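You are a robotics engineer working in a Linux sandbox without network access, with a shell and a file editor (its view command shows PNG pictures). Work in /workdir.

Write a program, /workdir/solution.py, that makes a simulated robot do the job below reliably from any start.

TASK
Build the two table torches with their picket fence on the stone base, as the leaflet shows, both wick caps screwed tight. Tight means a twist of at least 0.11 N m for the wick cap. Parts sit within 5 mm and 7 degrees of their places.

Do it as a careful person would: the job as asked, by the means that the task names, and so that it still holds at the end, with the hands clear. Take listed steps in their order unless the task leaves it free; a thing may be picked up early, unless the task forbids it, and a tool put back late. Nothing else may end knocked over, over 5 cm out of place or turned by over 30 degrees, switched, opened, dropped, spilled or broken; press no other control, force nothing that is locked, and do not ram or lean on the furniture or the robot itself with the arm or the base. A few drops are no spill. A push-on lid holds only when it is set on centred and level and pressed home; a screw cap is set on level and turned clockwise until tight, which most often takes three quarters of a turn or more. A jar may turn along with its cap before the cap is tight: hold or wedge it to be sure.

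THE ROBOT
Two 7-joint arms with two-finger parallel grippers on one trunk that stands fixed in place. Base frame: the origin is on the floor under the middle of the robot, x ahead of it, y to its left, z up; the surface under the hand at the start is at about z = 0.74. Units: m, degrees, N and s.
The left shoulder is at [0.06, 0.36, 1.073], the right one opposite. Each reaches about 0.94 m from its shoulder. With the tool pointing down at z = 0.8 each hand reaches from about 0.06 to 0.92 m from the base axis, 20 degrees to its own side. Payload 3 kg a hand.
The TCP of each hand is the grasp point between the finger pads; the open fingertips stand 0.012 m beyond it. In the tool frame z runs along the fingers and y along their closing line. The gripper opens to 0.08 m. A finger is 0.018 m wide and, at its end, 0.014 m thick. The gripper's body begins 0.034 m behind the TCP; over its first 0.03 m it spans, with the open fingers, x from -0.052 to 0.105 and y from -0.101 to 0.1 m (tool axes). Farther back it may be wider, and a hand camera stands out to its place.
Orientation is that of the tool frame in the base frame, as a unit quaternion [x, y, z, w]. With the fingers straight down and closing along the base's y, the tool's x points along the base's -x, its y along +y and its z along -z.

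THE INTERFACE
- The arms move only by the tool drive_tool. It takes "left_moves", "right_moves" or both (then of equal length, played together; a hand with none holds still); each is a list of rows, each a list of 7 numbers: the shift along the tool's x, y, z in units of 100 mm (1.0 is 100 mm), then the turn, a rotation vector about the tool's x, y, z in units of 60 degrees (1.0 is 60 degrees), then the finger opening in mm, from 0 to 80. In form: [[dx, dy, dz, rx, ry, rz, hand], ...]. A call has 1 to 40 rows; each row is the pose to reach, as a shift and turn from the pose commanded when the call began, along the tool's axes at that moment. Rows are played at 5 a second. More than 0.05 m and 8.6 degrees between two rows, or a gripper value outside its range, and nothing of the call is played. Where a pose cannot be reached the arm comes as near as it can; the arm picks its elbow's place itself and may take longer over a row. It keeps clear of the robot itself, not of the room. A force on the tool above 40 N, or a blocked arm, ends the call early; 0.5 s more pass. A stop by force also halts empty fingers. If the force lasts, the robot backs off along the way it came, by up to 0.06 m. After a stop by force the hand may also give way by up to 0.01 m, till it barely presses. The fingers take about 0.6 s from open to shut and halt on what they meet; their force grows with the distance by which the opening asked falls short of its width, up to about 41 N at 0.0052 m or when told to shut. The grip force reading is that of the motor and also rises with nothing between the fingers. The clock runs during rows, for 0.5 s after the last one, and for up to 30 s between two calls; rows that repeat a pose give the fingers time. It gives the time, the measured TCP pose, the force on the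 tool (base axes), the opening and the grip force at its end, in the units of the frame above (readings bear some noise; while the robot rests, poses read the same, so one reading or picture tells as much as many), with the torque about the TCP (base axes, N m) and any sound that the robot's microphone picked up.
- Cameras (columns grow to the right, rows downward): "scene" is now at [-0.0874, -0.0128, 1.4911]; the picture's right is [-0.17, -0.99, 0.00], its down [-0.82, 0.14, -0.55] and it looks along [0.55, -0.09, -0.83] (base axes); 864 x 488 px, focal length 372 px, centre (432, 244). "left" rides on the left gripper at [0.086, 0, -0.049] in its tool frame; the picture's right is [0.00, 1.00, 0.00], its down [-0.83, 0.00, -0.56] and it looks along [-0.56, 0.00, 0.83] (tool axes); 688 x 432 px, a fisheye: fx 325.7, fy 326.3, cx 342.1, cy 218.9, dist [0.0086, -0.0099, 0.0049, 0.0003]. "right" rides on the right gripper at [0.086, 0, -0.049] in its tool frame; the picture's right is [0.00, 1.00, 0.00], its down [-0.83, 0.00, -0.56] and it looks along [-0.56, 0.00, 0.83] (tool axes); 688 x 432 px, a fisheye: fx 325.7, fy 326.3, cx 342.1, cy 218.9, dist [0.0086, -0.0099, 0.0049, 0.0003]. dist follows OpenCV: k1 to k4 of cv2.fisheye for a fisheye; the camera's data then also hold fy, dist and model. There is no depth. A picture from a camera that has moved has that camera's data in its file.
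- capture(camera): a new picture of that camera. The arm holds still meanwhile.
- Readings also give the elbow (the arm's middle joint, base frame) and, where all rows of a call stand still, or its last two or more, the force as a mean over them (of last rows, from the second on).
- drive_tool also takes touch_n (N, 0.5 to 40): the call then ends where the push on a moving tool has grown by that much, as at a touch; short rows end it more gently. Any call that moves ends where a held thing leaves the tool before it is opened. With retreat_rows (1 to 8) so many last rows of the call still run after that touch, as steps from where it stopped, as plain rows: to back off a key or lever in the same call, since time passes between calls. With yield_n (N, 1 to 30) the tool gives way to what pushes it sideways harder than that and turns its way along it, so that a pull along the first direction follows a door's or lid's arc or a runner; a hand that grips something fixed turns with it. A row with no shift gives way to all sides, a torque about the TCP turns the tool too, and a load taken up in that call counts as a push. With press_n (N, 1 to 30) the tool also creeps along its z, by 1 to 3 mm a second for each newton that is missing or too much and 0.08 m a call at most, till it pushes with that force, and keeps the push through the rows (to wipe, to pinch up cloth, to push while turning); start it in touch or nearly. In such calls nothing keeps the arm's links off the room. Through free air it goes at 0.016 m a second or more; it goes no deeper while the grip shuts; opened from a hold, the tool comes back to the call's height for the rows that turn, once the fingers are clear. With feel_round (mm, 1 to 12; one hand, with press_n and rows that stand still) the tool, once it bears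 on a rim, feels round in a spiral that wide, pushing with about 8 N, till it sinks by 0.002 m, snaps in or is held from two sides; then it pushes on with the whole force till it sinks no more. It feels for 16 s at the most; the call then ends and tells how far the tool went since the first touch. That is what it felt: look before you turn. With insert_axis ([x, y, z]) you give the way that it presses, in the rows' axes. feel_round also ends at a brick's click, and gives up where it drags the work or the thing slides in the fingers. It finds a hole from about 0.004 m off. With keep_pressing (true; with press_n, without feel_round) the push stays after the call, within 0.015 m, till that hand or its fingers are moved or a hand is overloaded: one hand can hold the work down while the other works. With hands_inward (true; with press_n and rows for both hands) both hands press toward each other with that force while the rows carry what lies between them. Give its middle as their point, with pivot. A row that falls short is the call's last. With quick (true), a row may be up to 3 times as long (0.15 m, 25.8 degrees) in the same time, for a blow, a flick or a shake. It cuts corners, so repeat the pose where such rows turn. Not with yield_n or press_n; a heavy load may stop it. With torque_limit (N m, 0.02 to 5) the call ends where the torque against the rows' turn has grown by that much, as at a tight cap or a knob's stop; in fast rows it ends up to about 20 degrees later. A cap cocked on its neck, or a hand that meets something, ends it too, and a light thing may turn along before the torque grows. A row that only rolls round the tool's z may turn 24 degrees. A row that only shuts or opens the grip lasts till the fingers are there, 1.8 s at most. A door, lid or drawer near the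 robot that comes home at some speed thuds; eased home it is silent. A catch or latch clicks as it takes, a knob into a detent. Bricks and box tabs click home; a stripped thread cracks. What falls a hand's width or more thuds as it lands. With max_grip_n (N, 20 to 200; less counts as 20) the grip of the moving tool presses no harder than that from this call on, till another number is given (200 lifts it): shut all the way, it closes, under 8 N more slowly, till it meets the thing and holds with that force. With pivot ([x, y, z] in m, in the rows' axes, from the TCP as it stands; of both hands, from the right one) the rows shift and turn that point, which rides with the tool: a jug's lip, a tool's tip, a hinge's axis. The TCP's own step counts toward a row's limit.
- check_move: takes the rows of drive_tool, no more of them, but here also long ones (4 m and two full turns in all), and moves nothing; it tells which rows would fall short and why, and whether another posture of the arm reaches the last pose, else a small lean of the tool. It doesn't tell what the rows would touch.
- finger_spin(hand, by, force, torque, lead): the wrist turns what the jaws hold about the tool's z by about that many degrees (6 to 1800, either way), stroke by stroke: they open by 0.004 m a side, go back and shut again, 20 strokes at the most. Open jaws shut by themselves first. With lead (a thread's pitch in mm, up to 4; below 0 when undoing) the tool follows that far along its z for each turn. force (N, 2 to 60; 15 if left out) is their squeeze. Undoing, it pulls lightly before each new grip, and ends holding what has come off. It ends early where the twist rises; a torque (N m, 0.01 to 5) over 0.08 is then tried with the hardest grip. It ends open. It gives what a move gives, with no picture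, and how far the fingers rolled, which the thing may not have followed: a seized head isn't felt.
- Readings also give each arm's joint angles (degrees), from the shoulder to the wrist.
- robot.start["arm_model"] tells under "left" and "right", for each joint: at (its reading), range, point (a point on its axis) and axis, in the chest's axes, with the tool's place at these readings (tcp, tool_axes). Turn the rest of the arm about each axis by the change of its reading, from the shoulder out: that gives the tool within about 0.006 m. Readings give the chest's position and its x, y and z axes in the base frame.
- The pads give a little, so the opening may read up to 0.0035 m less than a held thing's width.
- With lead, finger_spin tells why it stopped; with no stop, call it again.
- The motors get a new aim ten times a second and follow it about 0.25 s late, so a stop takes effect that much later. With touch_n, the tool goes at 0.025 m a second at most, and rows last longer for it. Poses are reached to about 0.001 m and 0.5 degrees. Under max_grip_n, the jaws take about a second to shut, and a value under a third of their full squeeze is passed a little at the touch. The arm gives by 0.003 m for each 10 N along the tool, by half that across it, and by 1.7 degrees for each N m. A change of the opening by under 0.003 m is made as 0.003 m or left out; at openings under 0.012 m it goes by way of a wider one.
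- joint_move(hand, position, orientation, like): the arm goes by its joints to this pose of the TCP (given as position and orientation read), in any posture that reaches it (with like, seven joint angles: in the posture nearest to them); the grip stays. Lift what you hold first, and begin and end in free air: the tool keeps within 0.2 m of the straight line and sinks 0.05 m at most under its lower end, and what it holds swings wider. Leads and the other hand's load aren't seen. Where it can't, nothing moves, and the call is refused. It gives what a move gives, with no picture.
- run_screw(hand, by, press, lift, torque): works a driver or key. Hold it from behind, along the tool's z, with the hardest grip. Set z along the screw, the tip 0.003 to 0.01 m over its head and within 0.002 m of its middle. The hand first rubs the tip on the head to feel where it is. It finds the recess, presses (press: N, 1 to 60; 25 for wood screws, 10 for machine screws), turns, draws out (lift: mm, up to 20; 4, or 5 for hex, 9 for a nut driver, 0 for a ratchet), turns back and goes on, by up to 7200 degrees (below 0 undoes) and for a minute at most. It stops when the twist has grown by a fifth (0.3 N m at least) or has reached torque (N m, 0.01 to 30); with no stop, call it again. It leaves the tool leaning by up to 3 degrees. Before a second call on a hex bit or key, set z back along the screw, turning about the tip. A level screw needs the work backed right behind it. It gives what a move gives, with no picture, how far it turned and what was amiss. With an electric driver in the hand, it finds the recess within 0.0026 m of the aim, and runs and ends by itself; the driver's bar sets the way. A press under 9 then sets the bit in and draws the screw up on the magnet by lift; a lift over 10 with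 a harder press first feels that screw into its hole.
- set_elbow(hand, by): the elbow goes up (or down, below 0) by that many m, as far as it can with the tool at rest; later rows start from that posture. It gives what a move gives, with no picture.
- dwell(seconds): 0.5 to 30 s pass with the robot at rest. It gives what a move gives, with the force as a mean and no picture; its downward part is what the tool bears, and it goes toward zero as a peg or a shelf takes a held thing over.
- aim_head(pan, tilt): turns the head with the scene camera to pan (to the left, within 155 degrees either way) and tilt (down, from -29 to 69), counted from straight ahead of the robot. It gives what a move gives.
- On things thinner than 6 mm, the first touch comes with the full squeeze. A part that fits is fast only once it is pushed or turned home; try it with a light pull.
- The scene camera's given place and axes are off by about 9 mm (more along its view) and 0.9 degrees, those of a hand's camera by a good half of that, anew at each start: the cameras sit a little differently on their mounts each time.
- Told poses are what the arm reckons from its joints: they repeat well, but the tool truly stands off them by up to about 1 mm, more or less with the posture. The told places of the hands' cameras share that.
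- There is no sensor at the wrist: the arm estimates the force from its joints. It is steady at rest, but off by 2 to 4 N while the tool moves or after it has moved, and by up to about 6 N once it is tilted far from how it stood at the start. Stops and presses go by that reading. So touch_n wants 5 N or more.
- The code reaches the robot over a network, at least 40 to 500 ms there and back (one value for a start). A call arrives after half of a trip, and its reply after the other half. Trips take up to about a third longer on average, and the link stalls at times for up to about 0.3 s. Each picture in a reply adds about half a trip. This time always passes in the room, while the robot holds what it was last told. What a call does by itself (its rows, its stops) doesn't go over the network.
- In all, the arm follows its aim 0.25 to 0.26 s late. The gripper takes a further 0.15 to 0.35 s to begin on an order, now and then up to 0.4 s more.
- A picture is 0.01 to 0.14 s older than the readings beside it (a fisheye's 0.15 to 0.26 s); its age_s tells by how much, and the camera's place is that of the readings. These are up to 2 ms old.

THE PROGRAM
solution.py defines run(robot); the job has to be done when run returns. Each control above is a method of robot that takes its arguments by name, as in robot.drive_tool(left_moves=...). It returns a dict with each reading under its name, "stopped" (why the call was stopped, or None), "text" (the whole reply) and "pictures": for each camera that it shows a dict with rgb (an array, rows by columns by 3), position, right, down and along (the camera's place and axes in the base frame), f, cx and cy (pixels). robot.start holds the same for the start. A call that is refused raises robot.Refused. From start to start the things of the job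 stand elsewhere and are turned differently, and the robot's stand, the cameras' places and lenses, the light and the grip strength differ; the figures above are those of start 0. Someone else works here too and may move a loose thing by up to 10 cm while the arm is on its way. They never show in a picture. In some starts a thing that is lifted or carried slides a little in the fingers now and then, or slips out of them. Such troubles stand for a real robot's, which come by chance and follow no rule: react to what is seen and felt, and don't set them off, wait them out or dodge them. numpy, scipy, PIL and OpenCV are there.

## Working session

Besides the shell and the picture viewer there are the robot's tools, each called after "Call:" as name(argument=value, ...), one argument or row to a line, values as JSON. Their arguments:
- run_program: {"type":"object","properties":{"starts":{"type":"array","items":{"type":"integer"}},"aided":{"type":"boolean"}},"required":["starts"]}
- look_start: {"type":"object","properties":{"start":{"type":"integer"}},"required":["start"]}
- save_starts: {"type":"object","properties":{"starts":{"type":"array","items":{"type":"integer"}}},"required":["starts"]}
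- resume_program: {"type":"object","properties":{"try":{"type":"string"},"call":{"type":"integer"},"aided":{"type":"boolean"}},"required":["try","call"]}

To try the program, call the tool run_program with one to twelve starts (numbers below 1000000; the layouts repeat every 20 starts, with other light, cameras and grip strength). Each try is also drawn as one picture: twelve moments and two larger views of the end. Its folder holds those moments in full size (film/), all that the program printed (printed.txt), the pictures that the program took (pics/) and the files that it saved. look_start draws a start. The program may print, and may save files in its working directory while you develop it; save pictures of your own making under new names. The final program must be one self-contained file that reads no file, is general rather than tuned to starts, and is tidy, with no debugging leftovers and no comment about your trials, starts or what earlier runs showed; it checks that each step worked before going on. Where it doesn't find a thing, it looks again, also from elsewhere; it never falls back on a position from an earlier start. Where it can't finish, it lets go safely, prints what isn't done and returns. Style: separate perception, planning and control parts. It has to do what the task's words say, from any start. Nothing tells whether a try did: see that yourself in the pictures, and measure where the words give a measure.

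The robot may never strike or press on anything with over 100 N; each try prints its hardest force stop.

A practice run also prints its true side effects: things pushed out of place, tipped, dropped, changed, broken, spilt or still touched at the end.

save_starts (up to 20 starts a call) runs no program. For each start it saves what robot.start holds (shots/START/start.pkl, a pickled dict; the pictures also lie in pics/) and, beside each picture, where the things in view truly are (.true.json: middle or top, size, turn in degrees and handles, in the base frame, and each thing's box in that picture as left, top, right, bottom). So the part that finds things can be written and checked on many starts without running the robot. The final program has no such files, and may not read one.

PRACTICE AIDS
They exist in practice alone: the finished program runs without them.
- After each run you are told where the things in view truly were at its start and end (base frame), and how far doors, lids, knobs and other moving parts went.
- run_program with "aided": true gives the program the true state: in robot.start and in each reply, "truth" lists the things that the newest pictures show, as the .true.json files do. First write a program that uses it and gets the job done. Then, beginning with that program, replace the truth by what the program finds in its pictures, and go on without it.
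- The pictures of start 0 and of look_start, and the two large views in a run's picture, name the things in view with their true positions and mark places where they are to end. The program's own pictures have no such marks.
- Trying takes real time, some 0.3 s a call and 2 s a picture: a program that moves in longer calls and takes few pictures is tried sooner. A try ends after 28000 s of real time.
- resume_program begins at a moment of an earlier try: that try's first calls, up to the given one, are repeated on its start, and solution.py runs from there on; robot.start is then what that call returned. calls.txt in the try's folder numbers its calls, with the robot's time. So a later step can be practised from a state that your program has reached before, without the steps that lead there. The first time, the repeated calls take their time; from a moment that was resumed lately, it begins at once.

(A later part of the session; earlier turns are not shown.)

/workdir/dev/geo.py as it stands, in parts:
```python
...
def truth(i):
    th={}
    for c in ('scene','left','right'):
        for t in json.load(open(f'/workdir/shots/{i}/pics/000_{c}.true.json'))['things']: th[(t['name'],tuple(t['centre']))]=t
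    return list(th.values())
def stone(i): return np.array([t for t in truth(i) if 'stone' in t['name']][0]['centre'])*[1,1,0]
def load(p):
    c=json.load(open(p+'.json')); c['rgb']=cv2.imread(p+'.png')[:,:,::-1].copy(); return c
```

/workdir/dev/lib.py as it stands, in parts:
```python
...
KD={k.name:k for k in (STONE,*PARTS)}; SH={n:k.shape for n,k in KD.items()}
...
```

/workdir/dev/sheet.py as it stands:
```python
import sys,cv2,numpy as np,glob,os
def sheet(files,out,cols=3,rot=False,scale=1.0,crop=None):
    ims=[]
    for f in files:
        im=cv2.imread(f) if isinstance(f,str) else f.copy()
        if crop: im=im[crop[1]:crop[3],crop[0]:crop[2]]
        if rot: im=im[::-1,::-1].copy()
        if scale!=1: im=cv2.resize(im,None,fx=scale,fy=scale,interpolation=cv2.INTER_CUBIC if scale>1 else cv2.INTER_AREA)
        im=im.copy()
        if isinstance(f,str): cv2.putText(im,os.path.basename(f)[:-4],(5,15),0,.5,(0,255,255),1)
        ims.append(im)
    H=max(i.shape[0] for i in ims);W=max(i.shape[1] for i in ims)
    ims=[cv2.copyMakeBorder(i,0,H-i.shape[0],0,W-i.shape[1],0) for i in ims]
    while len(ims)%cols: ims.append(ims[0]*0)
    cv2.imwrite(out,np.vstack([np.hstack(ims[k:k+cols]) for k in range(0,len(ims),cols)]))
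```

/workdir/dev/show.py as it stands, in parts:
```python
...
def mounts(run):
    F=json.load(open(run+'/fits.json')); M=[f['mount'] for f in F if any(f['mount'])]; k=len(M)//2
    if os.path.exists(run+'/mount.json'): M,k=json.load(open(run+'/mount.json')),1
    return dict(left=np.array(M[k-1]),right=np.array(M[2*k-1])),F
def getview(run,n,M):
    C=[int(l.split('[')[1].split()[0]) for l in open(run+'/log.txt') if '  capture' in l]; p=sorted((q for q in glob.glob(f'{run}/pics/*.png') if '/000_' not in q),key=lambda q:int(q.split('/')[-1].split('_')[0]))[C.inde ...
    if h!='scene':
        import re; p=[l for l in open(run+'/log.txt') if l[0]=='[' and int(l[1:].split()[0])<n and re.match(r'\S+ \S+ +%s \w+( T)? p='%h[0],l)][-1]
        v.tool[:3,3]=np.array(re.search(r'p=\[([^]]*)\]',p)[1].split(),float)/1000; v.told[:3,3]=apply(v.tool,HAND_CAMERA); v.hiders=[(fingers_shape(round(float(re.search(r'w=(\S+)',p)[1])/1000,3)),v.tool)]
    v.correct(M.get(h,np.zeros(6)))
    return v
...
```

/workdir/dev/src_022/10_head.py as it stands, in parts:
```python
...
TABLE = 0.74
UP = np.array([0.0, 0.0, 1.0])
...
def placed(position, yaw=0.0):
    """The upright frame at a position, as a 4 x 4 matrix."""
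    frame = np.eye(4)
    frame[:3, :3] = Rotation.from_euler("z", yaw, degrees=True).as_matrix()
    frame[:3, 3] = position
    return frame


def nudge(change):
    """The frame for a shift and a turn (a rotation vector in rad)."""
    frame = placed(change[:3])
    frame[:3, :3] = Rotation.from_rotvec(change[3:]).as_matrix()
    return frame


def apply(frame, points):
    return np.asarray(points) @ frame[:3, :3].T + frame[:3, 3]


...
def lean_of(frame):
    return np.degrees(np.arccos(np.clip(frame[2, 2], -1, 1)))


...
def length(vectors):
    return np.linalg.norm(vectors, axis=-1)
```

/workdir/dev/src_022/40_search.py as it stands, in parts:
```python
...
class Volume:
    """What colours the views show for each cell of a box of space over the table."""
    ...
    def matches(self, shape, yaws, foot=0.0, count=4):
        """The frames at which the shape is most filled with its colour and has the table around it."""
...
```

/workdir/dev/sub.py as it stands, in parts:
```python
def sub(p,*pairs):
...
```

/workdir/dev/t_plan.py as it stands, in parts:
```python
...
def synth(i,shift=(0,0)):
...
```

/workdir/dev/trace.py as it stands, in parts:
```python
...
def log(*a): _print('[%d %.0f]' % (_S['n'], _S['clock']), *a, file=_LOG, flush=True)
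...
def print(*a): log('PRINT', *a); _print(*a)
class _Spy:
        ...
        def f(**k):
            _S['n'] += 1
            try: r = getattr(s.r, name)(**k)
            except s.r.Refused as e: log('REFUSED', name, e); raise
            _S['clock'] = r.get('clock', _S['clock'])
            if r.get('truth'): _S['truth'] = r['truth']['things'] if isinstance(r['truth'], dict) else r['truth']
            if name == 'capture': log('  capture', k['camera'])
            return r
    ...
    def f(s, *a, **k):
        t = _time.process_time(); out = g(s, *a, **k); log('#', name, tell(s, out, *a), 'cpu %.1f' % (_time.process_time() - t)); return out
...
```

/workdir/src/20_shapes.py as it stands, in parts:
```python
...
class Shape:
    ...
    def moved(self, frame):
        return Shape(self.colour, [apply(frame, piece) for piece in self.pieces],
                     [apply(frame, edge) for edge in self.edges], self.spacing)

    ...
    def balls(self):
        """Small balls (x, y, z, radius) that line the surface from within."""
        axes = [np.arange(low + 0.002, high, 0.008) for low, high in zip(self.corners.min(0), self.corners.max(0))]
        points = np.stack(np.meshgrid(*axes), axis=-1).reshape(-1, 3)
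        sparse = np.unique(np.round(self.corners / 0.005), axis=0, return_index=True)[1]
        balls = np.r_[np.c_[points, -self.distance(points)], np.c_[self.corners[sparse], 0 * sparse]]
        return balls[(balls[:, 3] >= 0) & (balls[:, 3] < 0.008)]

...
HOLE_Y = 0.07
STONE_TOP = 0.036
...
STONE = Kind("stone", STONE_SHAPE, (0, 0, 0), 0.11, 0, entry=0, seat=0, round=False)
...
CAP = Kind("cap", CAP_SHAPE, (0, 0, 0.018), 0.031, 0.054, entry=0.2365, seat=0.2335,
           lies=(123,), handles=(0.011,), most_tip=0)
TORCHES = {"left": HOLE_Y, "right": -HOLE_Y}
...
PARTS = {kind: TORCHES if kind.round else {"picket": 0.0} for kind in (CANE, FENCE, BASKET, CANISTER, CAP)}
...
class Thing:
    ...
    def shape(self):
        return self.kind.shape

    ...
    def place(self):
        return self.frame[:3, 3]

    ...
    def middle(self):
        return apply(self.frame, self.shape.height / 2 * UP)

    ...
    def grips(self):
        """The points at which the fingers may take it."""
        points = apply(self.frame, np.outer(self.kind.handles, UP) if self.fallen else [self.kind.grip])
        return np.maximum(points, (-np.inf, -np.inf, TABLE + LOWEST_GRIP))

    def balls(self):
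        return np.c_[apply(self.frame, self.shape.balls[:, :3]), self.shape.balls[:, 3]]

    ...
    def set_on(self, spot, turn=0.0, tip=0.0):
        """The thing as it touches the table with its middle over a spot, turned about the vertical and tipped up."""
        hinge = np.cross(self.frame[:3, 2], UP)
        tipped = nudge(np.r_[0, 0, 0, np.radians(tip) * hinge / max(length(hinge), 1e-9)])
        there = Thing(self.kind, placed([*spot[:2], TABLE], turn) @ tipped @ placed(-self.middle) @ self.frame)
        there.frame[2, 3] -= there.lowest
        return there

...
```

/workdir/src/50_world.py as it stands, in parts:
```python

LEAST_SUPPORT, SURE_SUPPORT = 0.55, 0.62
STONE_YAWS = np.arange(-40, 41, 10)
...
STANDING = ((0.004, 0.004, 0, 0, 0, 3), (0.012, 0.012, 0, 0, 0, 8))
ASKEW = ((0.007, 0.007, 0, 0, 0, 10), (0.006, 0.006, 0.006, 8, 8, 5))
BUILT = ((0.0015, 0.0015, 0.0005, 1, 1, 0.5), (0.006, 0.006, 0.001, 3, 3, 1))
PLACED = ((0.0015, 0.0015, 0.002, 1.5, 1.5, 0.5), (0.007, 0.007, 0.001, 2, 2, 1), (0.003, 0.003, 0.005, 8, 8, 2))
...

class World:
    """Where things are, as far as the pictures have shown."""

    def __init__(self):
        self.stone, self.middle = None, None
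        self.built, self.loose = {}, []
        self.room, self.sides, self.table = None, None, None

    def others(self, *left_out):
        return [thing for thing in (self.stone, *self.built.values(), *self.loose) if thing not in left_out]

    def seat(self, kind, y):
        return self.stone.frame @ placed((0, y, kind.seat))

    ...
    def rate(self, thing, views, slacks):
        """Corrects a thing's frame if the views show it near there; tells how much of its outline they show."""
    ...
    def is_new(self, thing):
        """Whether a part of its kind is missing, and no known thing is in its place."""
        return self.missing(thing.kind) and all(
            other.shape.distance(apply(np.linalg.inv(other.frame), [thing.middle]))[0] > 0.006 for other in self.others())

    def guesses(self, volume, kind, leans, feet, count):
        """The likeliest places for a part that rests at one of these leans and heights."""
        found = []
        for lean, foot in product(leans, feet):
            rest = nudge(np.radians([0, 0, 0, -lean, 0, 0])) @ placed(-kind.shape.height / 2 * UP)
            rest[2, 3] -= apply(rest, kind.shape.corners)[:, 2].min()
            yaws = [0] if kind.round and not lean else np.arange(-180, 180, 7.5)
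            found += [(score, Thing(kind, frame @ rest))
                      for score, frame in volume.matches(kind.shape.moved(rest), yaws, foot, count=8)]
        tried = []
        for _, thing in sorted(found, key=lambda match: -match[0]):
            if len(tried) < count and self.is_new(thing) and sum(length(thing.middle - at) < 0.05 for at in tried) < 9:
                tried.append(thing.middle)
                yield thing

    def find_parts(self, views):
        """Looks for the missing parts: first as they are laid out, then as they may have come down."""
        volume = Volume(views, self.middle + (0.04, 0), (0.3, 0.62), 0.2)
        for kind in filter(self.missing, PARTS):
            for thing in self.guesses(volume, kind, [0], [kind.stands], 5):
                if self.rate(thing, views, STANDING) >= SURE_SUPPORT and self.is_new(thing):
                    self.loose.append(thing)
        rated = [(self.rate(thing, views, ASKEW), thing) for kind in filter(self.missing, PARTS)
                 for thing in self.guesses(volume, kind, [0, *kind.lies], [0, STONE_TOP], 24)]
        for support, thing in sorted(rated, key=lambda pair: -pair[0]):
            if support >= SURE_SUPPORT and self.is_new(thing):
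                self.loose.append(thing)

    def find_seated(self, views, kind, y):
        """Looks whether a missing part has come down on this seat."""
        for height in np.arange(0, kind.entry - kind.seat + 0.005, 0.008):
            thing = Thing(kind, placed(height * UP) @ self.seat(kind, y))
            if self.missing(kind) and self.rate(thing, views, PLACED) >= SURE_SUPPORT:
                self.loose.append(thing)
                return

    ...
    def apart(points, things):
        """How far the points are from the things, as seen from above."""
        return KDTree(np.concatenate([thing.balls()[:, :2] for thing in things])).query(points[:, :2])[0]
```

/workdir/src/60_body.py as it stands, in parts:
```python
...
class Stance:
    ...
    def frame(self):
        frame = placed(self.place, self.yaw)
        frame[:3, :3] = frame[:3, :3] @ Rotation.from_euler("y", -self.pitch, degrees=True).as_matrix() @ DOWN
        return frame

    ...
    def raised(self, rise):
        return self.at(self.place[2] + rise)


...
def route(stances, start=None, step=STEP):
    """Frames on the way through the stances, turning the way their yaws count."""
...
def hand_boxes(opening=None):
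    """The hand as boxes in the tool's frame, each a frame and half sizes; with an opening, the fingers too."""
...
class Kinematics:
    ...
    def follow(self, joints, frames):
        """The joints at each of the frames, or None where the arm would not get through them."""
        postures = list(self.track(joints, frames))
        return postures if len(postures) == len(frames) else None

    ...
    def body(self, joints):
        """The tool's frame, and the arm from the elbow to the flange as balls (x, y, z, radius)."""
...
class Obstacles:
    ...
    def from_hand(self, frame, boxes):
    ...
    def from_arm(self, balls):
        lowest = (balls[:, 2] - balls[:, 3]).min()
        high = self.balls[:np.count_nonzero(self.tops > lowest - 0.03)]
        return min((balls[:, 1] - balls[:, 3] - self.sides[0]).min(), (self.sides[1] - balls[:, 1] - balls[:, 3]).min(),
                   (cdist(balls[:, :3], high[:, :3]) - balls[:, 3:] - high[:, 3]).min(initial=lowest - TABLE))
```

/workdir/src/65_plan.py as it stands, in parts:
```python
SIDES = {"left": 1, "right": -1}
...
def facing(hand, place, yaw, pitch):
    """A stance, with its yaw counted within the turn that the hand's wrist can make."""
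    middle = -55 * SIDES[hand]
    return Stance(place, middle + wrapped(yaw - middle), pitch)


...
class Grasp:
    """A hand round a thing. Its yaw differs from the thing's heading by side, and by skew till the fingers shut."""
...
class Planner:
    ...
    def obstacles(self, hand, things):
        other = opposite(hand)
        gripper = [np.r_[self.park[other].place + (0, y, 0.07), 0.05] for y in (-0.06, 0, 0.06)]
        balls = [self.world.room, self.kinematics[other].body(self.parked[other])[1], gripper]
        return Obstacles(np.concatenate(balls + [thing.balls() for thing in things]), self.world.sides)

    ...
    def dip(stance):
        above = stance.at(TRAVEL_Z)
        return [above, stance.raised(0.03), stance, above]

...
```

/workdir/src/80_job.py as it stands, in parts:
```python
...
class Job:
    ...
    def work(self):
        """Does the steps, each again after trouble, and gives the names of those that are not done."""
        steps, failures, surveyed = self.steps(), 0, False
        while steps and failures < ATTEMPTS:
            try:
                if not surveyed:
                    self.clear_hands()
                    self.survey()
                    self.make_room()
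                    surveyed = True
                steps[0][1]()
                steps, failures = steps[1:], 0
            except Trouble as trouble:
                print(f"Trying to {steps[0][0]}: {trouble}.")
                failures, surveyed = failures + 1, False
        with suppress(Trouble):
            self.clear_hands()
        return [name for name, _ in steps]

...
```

```bash
cd /workdir/dev; cat t_up.py; cat > t_x.py <<'EOF'
from t_up import *
import lib
w,pl=synth(13); c=w.stone.place; w.room=np.load('../runs/023_start313/room508.npy').astype(float); w.loose=[]
for k in PARTS:
    for y in PARTS[k].values():
        if (k,y)!=(CAP,-HOLE_Y): w.built[k,y]=Thing(k,w.seat(k,y))
th=Thing(CAP,placed([.643,-.0786,TABLE])); w.loose=[th]; O=w.others(th)
R=w.room; n=R[(length(R[:,:2]-th.place[:2])<.2)]
im=np.full((600,600,3),255,np.uint8); P=lambda p:(int(300-(p[1]-th.place[1])*1400),int(300-(p[0]-th.place[0])*1400))
for p in n[np.argsort(n[:,2])]: cv2.circle(im,P(p),5,tuple(map(int,cv2.applyColorMap(np.uint8([[(p[2]-TABLE)*850]]),cv2.COLORMAP_JET)[0,0])),-1)
for t in O+[th]:
    for p in t.balls(): cv2.circle(im,P(p),1,(0,0,0),-1)
cv2.imwrite('../view/a.png',im)
for hand in SIDES:
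    ob=pl.obstacles(hand,O)
    for pitch in (36,24,12,0,-12,-24,-36,-45):
        row=[]
        for yaw in range(0,360,15):
            s=facing(hand,th.grips()[0],yaw,pitch); g=min(ob.from_hand(s.raised(r).frame,hand_boxes(.054)) for r in (0,.04))
            if g>0.001:
                gr=Grasp(hand,th,s,.054,0,0,0); q=pl.kinematics[hand].follow(pl.parked[hand],route([pl.park[hand],*pl.dip(s)[:3]]))
                row.append('%d:%.0f/%s'%(s.yaw,g*1000,'ik' if q is None else '%.0f,%.0f'%(1000*min(ob.from_arm(pl.kinematics[hand].body(j)[1]) for j in q),1000*min(ob.from_hand(pl.kinematics[hand].body(j)[0],hand_boxes(.054)) for j in q))))
        print(hand,pitch,*row)
EOF
python3 t_x.py
```

```text
# t_up.py seed starts : random fallen parts in synthetic worlds
from t_plan import *
rng=np.random.default_rng(int(sys.argv[1])); np.set_printoptions(precision=0)
def tell(p,c): g=p and p.grasp; return p and '%s y%d p%d sk%d -> l%.0f y%d p%d at %s c%.1f'%(g.hand[0],g.stance.yaw,g.stance.pitch,g.skew,lean_of(p.goal.frame),p.release.yaw,p.release.pitch,(p.release.place-c)[:2]*100,p.cost)
def case(w,k,lean,near):
    c=w.stone.place; two=[t for t in w.loose if t.kind is k]; rng.shuffle(two); old=two[0]; order=list(PARTS); j=order.index(k); second=rng.random()<.5
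    others=[w.stone]+[t for t in w.loose if order.index(t.kind)>j]+[Thing(q,w.seat(q,y)) for q in order[:j] for y in PARTS[q].values()]+[Thing(k,w.seat(k,HOLE_Y)) if second else two[1]]
    for _ in range(300):
        at=old.place[:2]+rng.uniform(.3,1)*near*(c[:2]-old.place[:2])+rng.normal(size=2)*.04
        th=Thing(k,nudge(np.radians([0,0,0,-lean,0,0]))); th=th.set_on(at,rng.uniform(-180,180))
        if w.apart(th.balls(),others).min()>.003 and cdist(th.balls()[:,:2],w.room[w.room[:,2]<.8,:2]).min()>.003 and th.middle[0]>c[0]-.18: break
    return th,others,-HOLE_Y if second else HOLE_Y
if __name__=='__main__':
 for i in map(int,sys.argv[2:]):
    w,pl=synth(i); c=w.stone.place
    for k,lean in ((CANE,90),(BASKET,76),(CANISTER,90),(CAP,123)):
      for near in (0,1):
        th,others,y=case(w,k,lean,near); t=time.time(); p=pl.ready(th,y,others)
        print(i,k.name,(th.middle-c)[:2]*100,round(th.heading),tell(p,c) or 'NONE %d %d'%(len(pl.grasps(th,others)),len(pl.grasps(th,[o for o in others if o not in w.loose]))),'%.0fs'%(time.time()-t),flush=True)Traceback (most recent call last):
  File "/workdir/dev/t_x.py", line 1, in <module>
    from t_up import *
  File "/workdir/dev/t_up.py", line 3, in <module>
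    rng=np.random.default_rng(int(sys.argv[1])); np.set_printoptions(precision=0)
                                  ~~~~~~~~^^^
IndexError: list index out of range
```

View /workdir/view/a.png

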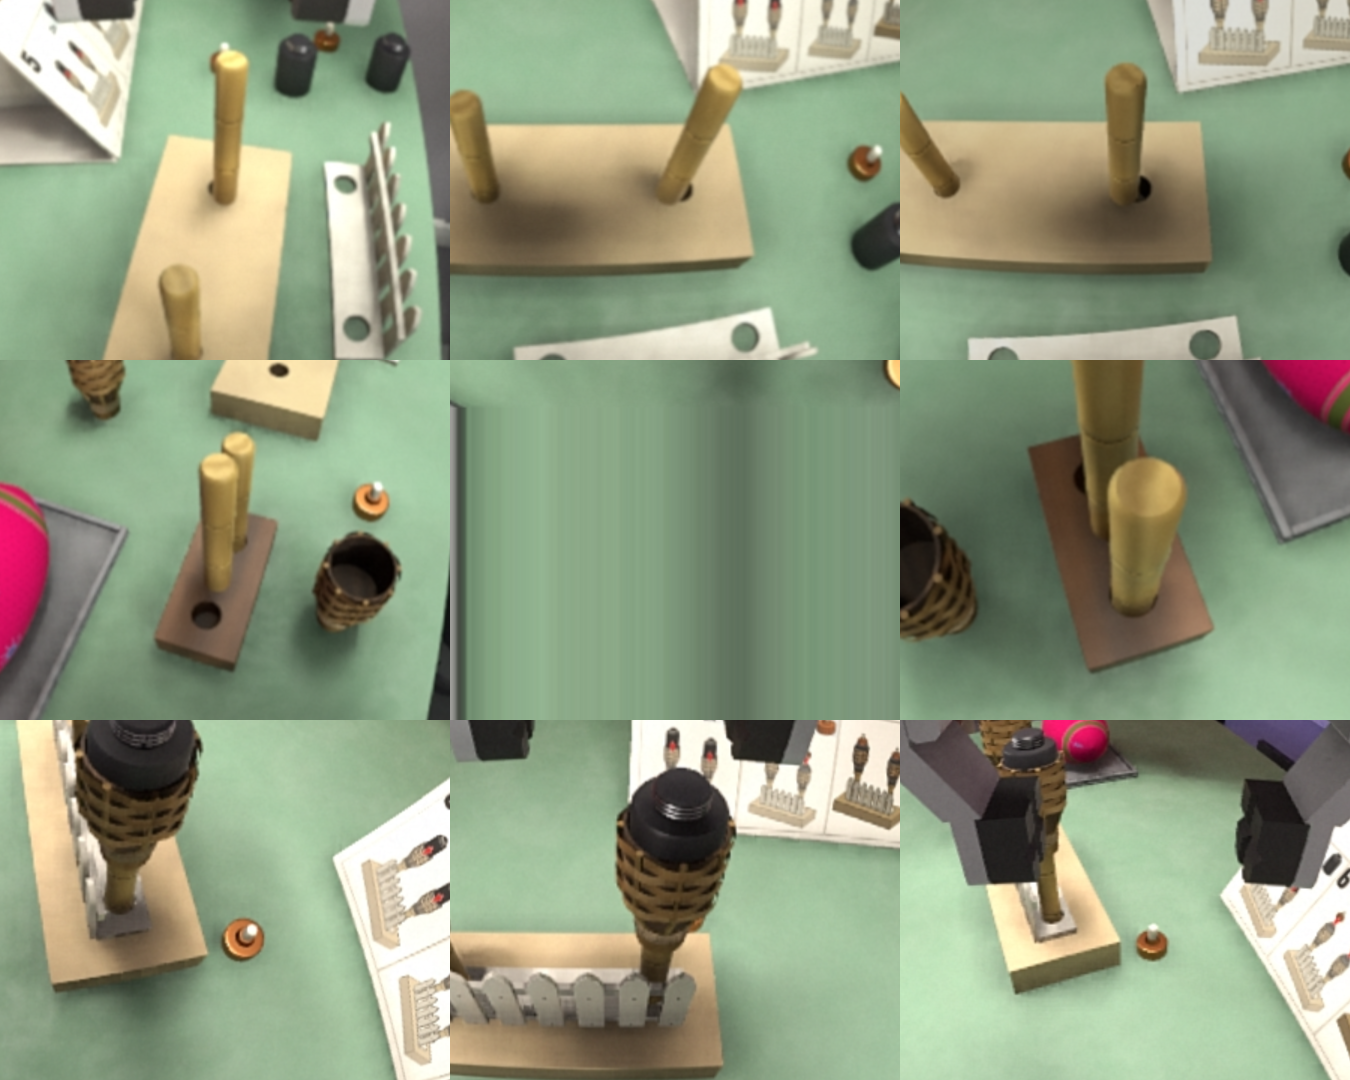

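```bash
cd /workdir/dev; python3 t_x.py 0
```

```text
left 36
left 24
left 12
left 0 15:8/-41,7 -225:3/-45,3
left -12 15:5/-31,5
left -24
left -36
left -45
right 36
right 24
right 12
right 0 15:8/-20,7 135:3/-18,3
right -12 15:5/-33,5
right -24
right -36
right -45
```

View /workdir/view/a.png

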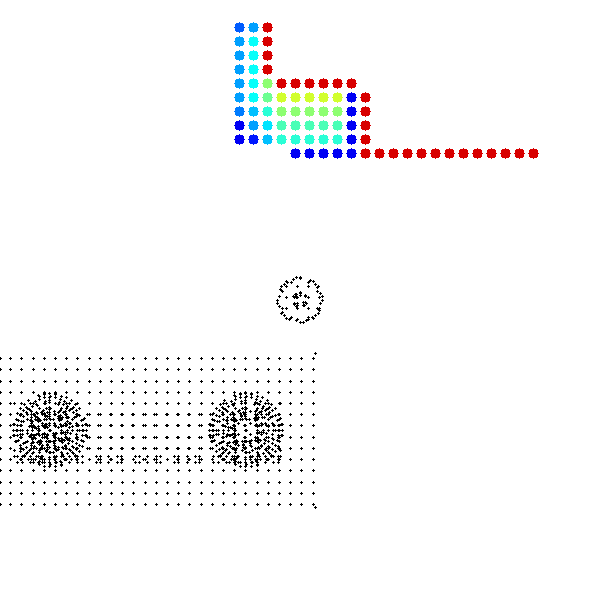

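```bash
cd /workdir/dev; cat x_drop.py; python3 - <<'EOF'
import glob,json,numpy as np
for r in sorted(glob.glob('/workdir/runs/021*')):
    try: T=json.load(open(r+'/truth.json'))
    except Exception as e: print(r,'none'); continue
    c=np.array([t for t in T if 'stone' in t['name']][0]['centre'])
    print(r[-11:],'; '.join('%s %s t%s'%(t['name'].split()[-1],((np.array(t['centre'])-[c[0],c[1],.74])*100).round().astype(int),t.get('tilt',0)) for t in T if t['name'].split()[-1] in('cane','fence','basket','canister','cap')))
EOF
grep -h DROP ../runs/021_start2/log.txt | head -12
```

```text
def _x(robot):
    job = Job(robot); job.survey(); w = job.world; rng = np.random.default_rng(int(robot.start['left_position'][0] * 1e5))
    for kind in PARTS:
        for th, y in zip([t for t in w.loose if t.kind is kind], PARTS[kind].values()):
            try:
                bear = [Thing(k, w.seat(k, at)) for k in list(PARTS)[:list(PARTS).index(kind)] for at in PARTS[k].values()]
                plan = job.planner.transfer(th, Thing(kind, w.seat(kind, y)), w.others(th) + bear)
                if not plan: log('NOPLAN', kind.name); continue
                n = int((TABLE + kind.entry + .025 + kind.grip[2] - th.grip[2]) / .015 + length(th.place - w.stone.place) / .03)
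                _D['rows'] = int(rng.integers(1, n)); log('WILL', kind.name, _D['rows'], n, (th.place - w.stone.place) * 100)
                w.built = {i: t for i, t in enumerate(bear)}; job.pick(plan); w.built = {}
                job.let_go(); log('LATE')
            except Trouble as e: log('TROUBLE', e)
            w.built = {}; _D['rows'] = None; job.clear_hands()
    w.built = {0: Thing(CAP, placed((2, 2, 0)))}; views = [v for a in job.arms.values() for v in job.tour(a, STATIONS + MORE_STATIONS)]; w.built = {}
    look_ahead(robot, (0, 55)); _json.dump(_S['truth'], open('truth.json', 'w'))
    w.loose = []; w.find_stone(views); w.find_parts(views[:5] + views[9:14])
_run = _x
[30 64] DROP at [ 585.5  293.7 1058.1]
[33 72] DROP at [574.9 344.1 987. ]
[36 80] DROP at [ 517.3  218.  1069.8]
[45 100] DROP at [498.8 469.9 851.2]
[55 124] DROP at [515.6 143.6 991.6]
[58 132] DROP at [ 533.1 -309.6  879.2]
[67 156] DROP at [ 539.2 -205.8 1021.3]
[77 182] DROP at [ 634.3  -13.5 1015.5]Traceback (most recent call last):
  File "<stdin>", line 5, in <module>
IndexError: list index out of range
```

```bash
cd /workdir/dev; python3 - <<'EOF'
import glob,json,numpy as np
from geo import truth
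for r in sorted(glob.glob('/workdir/runs/021*')):
    try: T=json.load(open(r+'/truth.json'))
    except Exception as e: print(r,'none'); continue
    c=np.array([t for t in truth(int(r.split('start')[1])) if 'stone' in t['name']][0]['centre'])
    print(r[-11:],'; '.join('%s %s t%s'%(t['name'].split()[-1],((np.array(t['centre'])-[c[0],c[1],.74])*100).round().astype(int),t.get('tilt',0)) for t in T if t['name'].split()[-1] in('cane','fence','basket','canister','cap')))
    print('     ',[l.split('WILL')[1].split()[0][:4] if 'WILL' in l else l.split('at')[1].strip()[1:-1].split()[2] for l in open(r+'/log.txt') if 'WILL' in l or 'DROP' in l])
EOF
```

```text
/021_start1 fence [-15   2   4] t0; cane [-2 26  8] t0; basket [-3 40  4] t0; canister [ -3 -18   3] t0; cane [-2 -3  5] t90; basket [-13  26   4] t0; canister [-14 -27   2] t90; cap [  7 -27   1] t123; cap [-11 -15   2] t0
      ['cane', '942.', 'cane', '924.9', 'fenc', '935.7', 'bask', 'bask', '949.1', 'cani', '850.6', 'cani', '863.9', 'cap', '1016.8', 'cap']
/workdir/runs/021_start13 none
/workdir/runs/021_start14 none
021_start15 fence [-13  -1   4] t0; cane [ 3 24  8] t0; basket [-12  24   4] t0; canister [  8 -18   3] t0; cane [ 1 18  8] t0; basket [-1 38  4] t0; canister [ 0 -6  7] t0; cap [  8 -32   2] t0
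      ['cane', '1059.4', 'cane', '1061.5', 'fenc', '1063.1', 'bask', '921.5', 'bask', '921.4', 'cani', '993.2', 'cani', '1035.9', 'cap', '858.5', 'cap', '1017.4']
021_start16 fence [-12  -3   4] t0; cane [ 2 30  8] t0; basket [-8 27  4] t0; canister [  1 -21   3] t0; cane [ 1 24  8] t0; basket [-8 16  3] t76; canister [-12 -40   3] t0; cap [-13 -28   2] t0; cap [ 13 -30   1] t123
      ['cane', '1021.1', 'cane', '952.9', 'fenc', '1055.9', 'bask', '949.2', 'bask', '963.2', 'cani', '1068.6', 'cani', '922.', 'cap', '901.3', 'cap', '1016.3']
/021_start2 fence [-10   1   4] t0; cane [-2 31  8] t0; basket [-9 14  4] t0; canister [-11 -15   2] t90; cane [-1 25  8] t0; basket [-10  44   4] t0; canister [ -7 -34   3] t0; cap [ 12 -11   1] t123; cap [  0 -18   2] t0
      ['cane', '1058.1', 'cane', '987.', 'fenc', '1069.8', 'bask', '851.2', 'bask', '991.6', 'cani', '879.2', 'cani', '1021.3', 'cap', '1015.5', 'cap']
/workdir/runs/021_start6 none
/021_start8 fence [-14 -12   4] t0; cane [-11  21   8] t0; basket [-2 19  4] t0; canister [-2 -9  7] t0; cane [-13  15   8] t0; basket [-2 36  4] t0; canister [  3 -29   2] t90; cap [ -9 -26   2] t0; cap [-1 -1  5] t0
      ['cane', '952.9', 'cane', '1054.8', 'fenc', '1066.7', 'bask', '990.5', 'bask', '991.2', 'cani', '978.9', 'cani', '1035.', 'cap', '1016.2', 'cap', '844.2']
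```

```bash
cd /workdir/dev; cp -r ../src src_023; python3 - <<'EOF'
from sub import sub
sub('src/20_shapes.py',("lies=(123,), handles=(0.011,)","lies=(90, 123), handles=(0.011,)"))
sub('src/50_world.py',
("""ASKEW = ((0.007, 0.007, 0, 0, 0, 10), (0.006, 0.006, 0.006, 8, 8, 5))""",
"""LAID_OUT = ((0.004, 0.004, 0.0007, 0, 0, 3), (0.012, 0.012, 0.0007, 0, 0, 8))
ASKEW = ((0.007, 0.007, 0.0007, 0, 0, 10), (0.006, 0.006, 0.006, 8, 8, 5))"""),
("""LEAST_SUPPORT, SURE_SUPPORT = 0.55, 0.62""","""LEAST_SUPPORT, FAIR_SUPPORT, SURE_SUPPORT = 0.55, 0.62, 0.72"""),
("""self.rate(thing, views, STANDING) >= SURE_SUPPORT""","""self.rate(thing, views, LAID_OUT) >= SURE_SUPPORT"""),
("""            if support >= SURE_SUPPORT and self.is_new(thing):
""","""            if support >= FAIR_SUPPORT and self.is_new(thing):
                thing.frame[2, 3] -= min(thing.lowest, 0)
"""),
("""self.rate(thing, views, PLACED) >= SURE_SUPPORT""","""self.rate(thing, views, PLACED) >= FAIR_SUPPORT"""),
)
EOF
cat > t_after.py <<'EOF'
# t_after.py run:n ... : the survey that ended at call n, offline
from show import *
import re
np.set_printoptions(precision=0)
def survey_at(run,n):
    M,F=mounts(run); L=open(run+'/log.txt').read().split('\n'); num=lambda l:int(l[1:].split()[0])
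    cnt=max(f['views'] for f in F if f['n']==n); C=[num(l) for l in L if '  capture' in l and 'scene' not in l and num(l)<=n][-cnt:]
    w=World(); w.stone=Thing(STONE,np.array([f for f in F if f['name']=='stone' and f['n']<=n][-1]['frame'])); w.middle=w.stone.place[:2]
    todo=[(k,y) for k in PARTS for y in PARTS[k].values()]; tr=[l for l in L if 'Trying to' in l and num(l)<n]
    if tr:
        m=re.search(r'(fit|tighten) the (\w+) (\w+):',tr[-1]); k=KD[m[3]]; todo=todo[:todo.index((k,PARTS[k][m[2]]))+(m[1]!='fit')]
        for k,y in todo: w.built[k,y]=Thing(k,w.seat(k,y))
    return w,[getview(run,c,M) for c in C]
if __name__=='__main__':
  for a in sys.argv[1:]:
   r,_,ns=a.partition(':')
   for run in sorted(glob.glob('/workdir/runs/'+r)):
    if not os.path.exists(run+'/fits.json'): continue
    N=[int(x) for x in ns.split(',')] if ns else [int(l[1:].split()[0]) for l in open(run+'/log.txt') if '# find_parts' in l][:1]
    for n in N:
        w,V=survey_at(run,n); _r=World.rate; S={}; t0=time.time()
        def spy(s,th,*a): S[th]=_r(s,th,*a); return S[th]
        World.rate=spy; w.find_parts(V); World.rate=_r
        print(run[-11:],n,len(V),'%.0fs'%(time.time()-t0),*['%s %.2f%s'%(t.kind.name[:4],S[t],' l%.0f z%.0f %s'%(lean_of(t.frame),t.lowest*1000,(t.middle-w.stone.place)[:2]*100) if t.fallen or abs(t.lowest-t.kind.stands)>.0012 else '') for t in w.loose],'MISSING'*any(map(w.missing,PARTS)),'| next',*['%s %.2f'%(k.name[:4],max([q for t,q in S.items() if t.kind is k and t not in w.loose]+[0])) for k in PARTS if sum(t.kind is k for t in S)>2],flush=True)
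EOF
(python3 t_after.py 023_start301:376,395,478,505 023_start312:371,474,532 023_start306:84,158 023_start317:77 023_start313:222,293,422 > /tmp/a1.txt &) ; python3 t_after.py '022*' '020*' '023*' ; sleep 20; cat /tmp/a1.txt
```

```text
22_start200 29 10 38s cane 0.83 cane 0.73 fenc 0.74 bask 0.78 cani 0.81 cani 0.81 cap 0.89 cap 0.83 bask 0.66  | next bask 0.66
22_start203 29 10 10s cane 0.94 cane 0.97 fenc 0.79 bask 0.77 bask 0.81 cani 0.94 cani 0.95 cap 0.84 cap 0.89  | next cap 0.14
22_start204 29 10 10s cane 0.94 cane 0.93 fenc 0.78 bask 0.79 bask 0.77 cani 0.91 cani 0.92 cap 0.88 cap 0.88  | next
22_start207 29 10 52s cane 0.88 cane 0.79 fenc 0.74 bask 0.76 cani 0.83 cani 0.87 cap 0.78 cap 0.76 bask 0.68  | next fenc 0.37 bask 0.68
22_start209 29 10 12s cane 0.90 cane 0.85 fenc 0.82 bask 0.73 bask 0.78 cani 0.95 cani 0.88 cap 0.88 cap 0.86  | next
22_start210 28 10 13s cane 0.95 cane 0.86 fenc 0.78 bask 0.72 bask 0.76 cani 0.88 cani 0.85 cap 0.85 cap 0.90  | next cane 0.70
22_start215 29 10 10s cane 0.92 cane 0.90 fenc 0.81 bask 0.84 bask 0.84 cani 0.92 cani 0.97 cap 0.90 cap 0.91  | next
22_start218 29 10 44s cane 0.92 cane 0.90 fenc 0.77 bask 0.74 cani 0.85 cani 0.86 cap 0.83 cap 0.83 bask 0.71  | next bask 0.60
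20_start100 29 10 12s cane 0.93 cane 0.93 fenc 0.80 bask 0.79 bask 0.86 cani 0.93 cani 0.89 cap 0.84 cap 0.89  | next
20_start101 29 10 10s cane 0.85 cane 0.85 fenc 0.78 bask 0.80 bask 0.77 cani 0.93 cani 0.94 cap 0.90 cap 0.85  | next
20_start104 29 10 10s cane 0.94 cane 0.93 fenc 0.84 bask 0.83 bask 0.79 cani 0.96 cani 0.88 cap 0.86 cap 0.86  | next
20_start105 29 10 12s cane 0.94 cane 0.96 fenc 0.75 bask 0.84 bask 0.81 cani 0.90 cani 0.89 cap 0.86 cap 0.90  | next
20_start109 29 10 14s cane 0.92 cane 0.96 fenc 0.84 bask 0.79 bask 0.79 cani 0.95 cani 0.97 cap 0.90 cap 0.88  | next fenc 0.40
20_start112 28 10 10s cane 0.95 cane 0.90 fenc 0.80 bask 0.80 bask 0.78 cani 0.94 cani 0.90 cap 0.89 cap 0.87  | next
20_start117 29 10 11s cane 0.89 cane 0.83 fenc 0.77 bask 0.76 bask 0.84 cani 0.81 cani 0.88 cap 0.87 cap 0.86  | next
20_start118 29 10 12s cane 0.94 cane 0.95 fenc 0.79 bask 0.74 bask 0.78 cani 0.85 cani 0.84 cap 0.84 cap 0.88  | next
23_start301 29 10 12s cane 0.87 cane 0.86 fenc 0.78 bask 0.79 bask 0.80 cani 0.89 cani 0.94 cap 0.91 cap 0.85  | next
23_start306 29 10 9s cane 0.94 cane 0.94 fenc 0.78 bask 0.83 bask 0.76 cani 0.92 cani 0.96 cap 0.85 cap 0.89  | next
23_start312 28 10 11s cane 0.95 cane 0.90 fenc 0.82 bask 0.80 bask 0.79 cani 0.95 cani 0.92 cap 0.89 cap 0.86  | next
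23_start313 29 10 10s cane 0.87 cane 0.92 fenc 0.76 bask 0.81 bask 0.82 cani 0.85 cani 0.88 cap 0.85 cap 0.90  | next
23_start317 28 10 11s cane 0.88 cane 0.94 fenc 0.78 bask 0.77 bask 0.84 cani 0.88 cani 0.90 cap 0.87 cap 0.83  | next
23_start301 376 10 30s cap 0.84 cap 0.63 l123 z0 [  7. -26.]  | next cap 0.58
23_start301 395 18 48s cap 0.84 MISSING | next cap 0.61
23_start301 478 10 30s cap 0.73 l90 z0 [  7. -26.]  | next cap 0.72
23_start301 505 10 28s cap 0.78 l90 z0 [  7. -26.]  | next cap 0.75
23_start312 371 10 29s cap 0.83 MISSING | next cap 0.49
23_start312 474 10 27s cap 0.85 l90 z0 [-5. 24.]  | next cap 0.67
23_start312 532 10 25s cap 0.85 l90 z0 [-5. 24.]  | next cap 0.67
23_start306 84 10 27s fenc 0.79 bask 0.81 bask 0.72 cani 0.92 cani 0.92 cap 0.79 cap 0.88 cane 0.95 l0 z36 [-0. -6.]  | next cane 0.64
23_start306 158 10 52s bask 0.79 bask 0.74 cani 0.91 cani 0.93 cap 0.89 cap 0.89 fenc 0.75  | next fenc 0.38
23_start317 77 10 26s cane 0.91 fenc 0.80 bask 0.84 bask 0.81 cani 0.87 cani 0.97 cap 0.87 cap 0.80 cane 0.94 l1 z30 [-1. 30.]  | next cane 0.66
23_start313 222 10 17s cani 0.88 cap 0.89 cap 0.88 cani 0.77 l90 z0 [ 15. -22.]  | next cani 0.68
23_start313 293 10 12s cap 0.87 cap 0.88 cani 0.73 l90 z0 [ 15. -22.]  | next cani 0.67
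23_start313 422 10 2s cap 0.88 cap 0.86  | next
```

```bash
cd /workdir/dev; cat > t_x.py <<'EOF'
from t_after import *
for r,n,true in (('023_start301',376,(.519,-.229)),('023_start301',395,(.519,-.229)),('023_start312',371,(.45,.272))):
    w,V=survey_at('/workdir/runs/'+r,n); _r=World.rate; out=[]
    def spy(s,th,*a):
        m=th.middle; h=th.heading; l=lean_of(th.frame); z=th.lowest; q=_r(s,th,*a); d=(m[:2]-true)*1000
        out.append('%s l%.0f z%.0f h%.0f %.2f'%(d if length(d)<40 else (m-w.stone.place)[:2]*100,l,z*1000,h,q)+'*'*int(length(d)<40)); return q
    World.rate=spy; w.find_parts(V); World.rate=_r; print(r,n,' | '.join(out))
EOF
python3 t_x.py
```

```text
023_start301 376 [-12. -13.] l0 z0 h0 0.84 | [  6. -10.] l0 z0 h0 0.47* | [-3. 29.] l0 z0 h0 0.29 | [ 1. 28.] l0 z0 h0 0.22 | [29. 34.] l0 z0 h0 0.31 | [ 1. -0.] l123 z0 h-90 0.63* | [  6. -10.] l0 z0 h0 0.58* | [-3. 29.] l0 z0 h0 0.29 | [ 1. 28.] l0 z0 h0 0.22 | [29. 34.] l0 z0 h0 0.31 | [-1. 20.] l90 z36 h-180 0.20 | [-4. 25.] l0 z0 h0 0.18 | [-3. 20.] l90 z36 h-0 0.25 | [-0. 25.] l0 z36 h0 0.21 | [-5. 24.] l90 z36 h-0 0.18 | [ 1. 24.] l90 z36 h-180 0.22 | [-1. 20.] l123 z36 h-180 0.20 | [-1. 19.] l90 z36 h135 0.24 | [-2. 19.] l123 z36 h113 0.22 | [-2. 20.] l0 z36 h0 0.20 | [-2. 19.] l90 z36 h90 0.25 | [-4. 25.] l123 z36 h-0 0.20 | [-2. 19.] l0 z0 h0 0.33 | [-4. 24.] l0 z36 h0 0.19 | [-0. 24.] l0 z0 h0 0.26 | [-4. 25.] l123 z36 h-45 0.24 | [-14.  15.] l0 z36 h0 0.34* | [-12. -11.] l0 z36 h0 0.36 | [  4. -11.] l0 z36 h0 0.26
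023_start301 395 [-12. -13.] l0 z0 h0 0.84 | [  6. -10.] l0 z0 h0 0.44* | [-3. 29.] l0 z0 h0 0.28 | [ 1. 27.] l0 z0 h0 0.23 | [-4. 25.] l0 z0 h0 0.17 | [ 1. -0.] l123 z0 h-90 0.61* | [  6. -10.] l0 z0 h0 0.44* | [-3. 29.] l0 z0 h0 0.28 | [ 1. 27.] l0 z0 h0 0.35 | [-0. 25.] l0 z36 h0 0.20 | [-4. 25.] l0 z0 h0 0.18 | [-1. 20.] l90 z36 h-180 0.20 | [-3. 19.] l90 z36 h-0 0.22 | [-5. 25.] l90 z36 h-0 0.17 | [ 1. 24.] l90 z36 h-180 0.22 | [-9. -0.] l0 z36 h0 0.47* | [-1. 20.] l123 z36 h-180 0.20 | [-1. 20.] l90 z36 h135 0.20 | [29. 35.] l0 z0 h0 0.26 | [-2. 19.] l123 z36 h113 0.21 | [-1. 22.] l0 z36 h0 0.19 | [-1. 24.] l90 z36 h-15 0.20 | [-2. 19.] l90 z36 h90 0.22 | [-4. 25.] l123 z36 h-0 0.18 | [21. 28.] l0 z0 h0 0.46 | [-3. 20.] l123 z36 h-0 0.25 | [-4. 25.] l0 z36 h0 0.21 | [-0. 24.] l0 z0 h0 0.14 | [-2. 18.] l0 z36 h0 0.23
023_start312 371 [  6. -19.] l0 z0 h0 0.83 | [29. 34.] l0 z0 h0 0.24 | [-2. 26.] l0 z0 h0 0.36 | [ 1. -1.] l0 z0 h0 0.44* | [ 1. 17.] l0 z0 h0 0.21 | [29. 34.] l0 z0 h0 0.24 | [30. -7.] l90 z36 h-90 0.36 | [30. -8.] l90 z36 h-0 0.28 | [31. -7.] l90 z36 h-135 0.33 | [30. -7.] l123 z36 h-90 0.30 | [-2. 26.] l0 z0 h0 0.35 | [30. -7.] l123 z36 h-30 0.29 | [31. -8.] l90 z36 h120 0.38 | [29. -7.] l90 z36 h-45 0.33 | [30. -8.] l123 z36 h90 0.49 | [ 1. -1.] l0 z0 h0 0.45* | [30. -7.] l0 z36 h0 0.32 | [ 1. 17.] l0 z0 h0 0.24 | [22. 46.] l0 z0 h0 0.29 | [ 2. 23.] l0 z0 h0 0.21 | [ 1. 19.] l90 z36 h-180 0.20 | [-1. 18.] l123 z36 h-0 0.33 | [ 1. 23.] l0 z36 h0 0.22 | [ 0. 18.] l0 z36 h0 0.22 | [19. 45.] l0 z36 h0 0.33 | [-4. 10.] l0 z36 h0 0.22 | [-3. 20.] l0 z36 h0 0.18 | [-5. -9.] l0 z36 h0 0.18 | [18. 41.] l0 z36 h0 0.34
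```

```bash
cd /workdir/dev; python3 - <<'EOF'
from sub import sub
sub('src/50_world.py',
(("    def guesses(self, volume","    def find_seated("),
'''    def on_stone(self, thing):
        return self.apart(thing.middle[None], [self.stone])[0] < 0.01

    def guesses(self, volume, kind, leans, feet, count):
        """The likeliest places for a part that rests at one of these leans and heights."""
        found = []
        for lean, foot in product(leans, feet):
            rest = Thing(kind, tipped(lean)).set_on((0, 0)).frame
            rest[2, 3] -= TABLE
            yaws = [0] if kind.round and not lean else np.arange(-180, 180, 7.5)
            found += [(score, Thing(kind, frame @ rest))
                      for score, frame in volume.matches(kind.shape.moved(rest), yaws, foot, count=8)]
        things = [thing for _, thing in sorted(found, key=lambda match: -match[0]) if self.is_new(thing)]
        return spread_out(things, crowd=5)[:count]

    def tumbles(self, thing):
        """Such a part at this one's place, in all the ways that it may lie."""
        for lean, turn in product(thing.kind.lies, range(0, 360, 30)):
            frame = Thing(thing.kind, tipped(lean)).set_on(thing.middle, turn).frame
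            yield Thing(thing.kind, placed(STONE_TOP * self.on_stone(thing) * UP) @ frame)

    def adopt(self, supports, least):
        """Takes the best of the rated guesses for the missing parts."""
        for thing in sorted(supports, key=supports.get, reverse=True):
            if supports[thing] >= least and self.is_new(thing):
                thing.frame[2, 3] -= min(thing.lowest, 0)
                self.loose.append(thing)

    def find_parts(self, views):
        """Looks for the missing parts: first as they are laid out, then as they may have come down."""
        volume, supports = Volume(views, self.middle + (0.04, 0), (0.3, 0.62), 0.2), {}
        for kind in filter(self.missing, PARTS):
            for thing in filter(self.is_new, self.guesses(volume, kind, [0], [kind.stands], 8)):
                self.adopt({thing: self.rate(thing, views, LAID_OUT)}, SURE_SUPPORT)
        for kind in filter(self.missing, PARTS):
            for thing in self.guesses(volume, kind, [0, *kind.lies], [0, STONE_TOP], 24):
                supports[thing] = self.rate(thing, views, ASKEW)
        self.adopt(supports, SURE_SUPPORT)
        for thing in spread_out(filter(self.is_new, sorted(supports, key=supports.get, reverse=True)), crowd=1)[:3]:
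            supports |= {other: self.rate(other, views, ASKEW) for other in self.tumbles(thing)}
        self.adopt(supports, FAIR_SUPPORT)

'''),
('''class World:
''','''def spread_out(things, crowd):
    """The things in their order, but only so many at one place."""
    kept = []
    for thing in things:
        if sum(length((thing.middle - other.middle)[:2]) < 0.05 for other in kept) < crowd:
            kept.append(thing)
    return kept


class World:
'''))
sub('src/10_head.py',('''def apply(frame''','''def tipped(lean):
    return nudge(np.radians([0, 0, 0, -lean, 0, 0]))


def apply(frame'''))
sub('src/20_shapes.py',("tipped = nudge(np.r_[0, 0, 0, np.radians(tip)","tilt = nudge(np.r_[0, 0, 0, np.radians(tip)"),("turn) @ tipped @ placed","turn) @ tilt @ placed"))
EOF
cat sub.py; sed -n '/def on_stone/,/def find_seated/p' ../src/50* | tail -5; grep -c "def find_seated" ../src/50*
(python3 t_after.py 023_start301:376,395,478,505 023_start312:371,474,532 023_start306:84,158  > /tmp/a1.txt &) ; python3 t_after.py 023_start317:77 023_start313:222,293,422 022_start200 022_start210 022_start207; sleep 100; cat /tmp/a1.txt
```

```text
def sub(p,*pairs):
    p='/workdir/'+p; s=open(p).read()
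    for a,b in pairs:
        if isinstance(a,tuple):
            i=s.index(a[0]); j=s.index(a[1],i) if a[1] else len(s); s=s[:i]+b+s[j:]
        else:
            assert s.count(a)==1,(p,a,s.count(a))
            s=s.replace(a,b)
    open(p,'w').write(s)
        for thing in spread_out(filter(self.is_new, sorted(supports, key=supports.get, reverse=True)), crowd=1)[:3]:
            supports |= {other: self.rate(other, views, ASKEW) for other in self.tumbles(thing)}
        self.adopt(supports, FAIR_SUPPORT)

    def find_seated(self, views, kind, y):
1
23_start317 77 10 28s cane 0.91 fenc 0.80 bask 0.84 bask 0.81 cani 0.87 cani 0.97 cap 0.87 cap 0.80 cane 0.94 l1 z30 [-1. 30.]  | next cane 0.66
23_start313 222 10 20s cani 0.88 cap 0.89 cap 0.88 cani 0.78 l90 z0 [ 15. -22.]  | next cani 0.68
23_start313 293 10 21s cap 0.87 cap 0.88 cani 0.73 l90 z0 [ 15. -22.]  | next cani 0.67
23_start313 422 10 4s cap 0.88 cap 0.86  | next
22_start200 29 10 114s cane 0.83 cane 0.73 fenc 0.74 bask 0.78 cani 0.81 cani 0.81 cap 0.89 cap 0.83 bask 0.66  | next bask 0.66
22_start210 28 10 13s cane 0.95 cane 0.86 fenc 0.78 bask 0.72 bask 0.76 cani 0.88 cani 0.85 cap 0.85 cap 0.90  | next cane 0.70
22_start207 29 10 136s cane 0.88 cane 0.79 fenc 0.74 bask 0.76 cani 0.83 cani 0.87 cap 0.78 cap 0.76 bask 0.68  | next fenc 0.37 bask 0.68
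23_start301 376 10 76s cap 0.84 cap 0.80 l90 z0 [  7. -26.]  | next cap 0.78
23_start301 395 18 153s cap 0.84 cap 0.81 l90 z0 [  7. -26.]  | next cap 0.81
23_start301 478 10 28s cap 0.73 l90 z0 [  7. -26.]  | next cap 0.72
23_start301 505 10 35s cap 0.78 l90 z0 [  7. -26.]  | next cap 0.69
23_start312 371 10 61s cap 0.83 cap 0.85 l90 z0 [-5. 24.]  | next cap 0.83
23_start312 474 10 15s cap 0.85 l90 z0 [-5. 24.]  | next cap 0.58
23_start312 532 10 17s cap 0.85 l90 z0 [-5. 24.]  | next cap 0.62
23_start306 84 10 18s fenc 0.79 bask 0.81 bask 0.72 cani 0.92 cani 0.92 cap 0.79 cap 0.88 cane 0.95 l0 z36 [-0. -6.]  | next cane 0.64
23_start306 158 10 10s fenc 0.75 bask 0.79 bask 0.74 cani 0.91 cani 0.93 cap 0.89 cap 0.89  | next fenc 0.38
```

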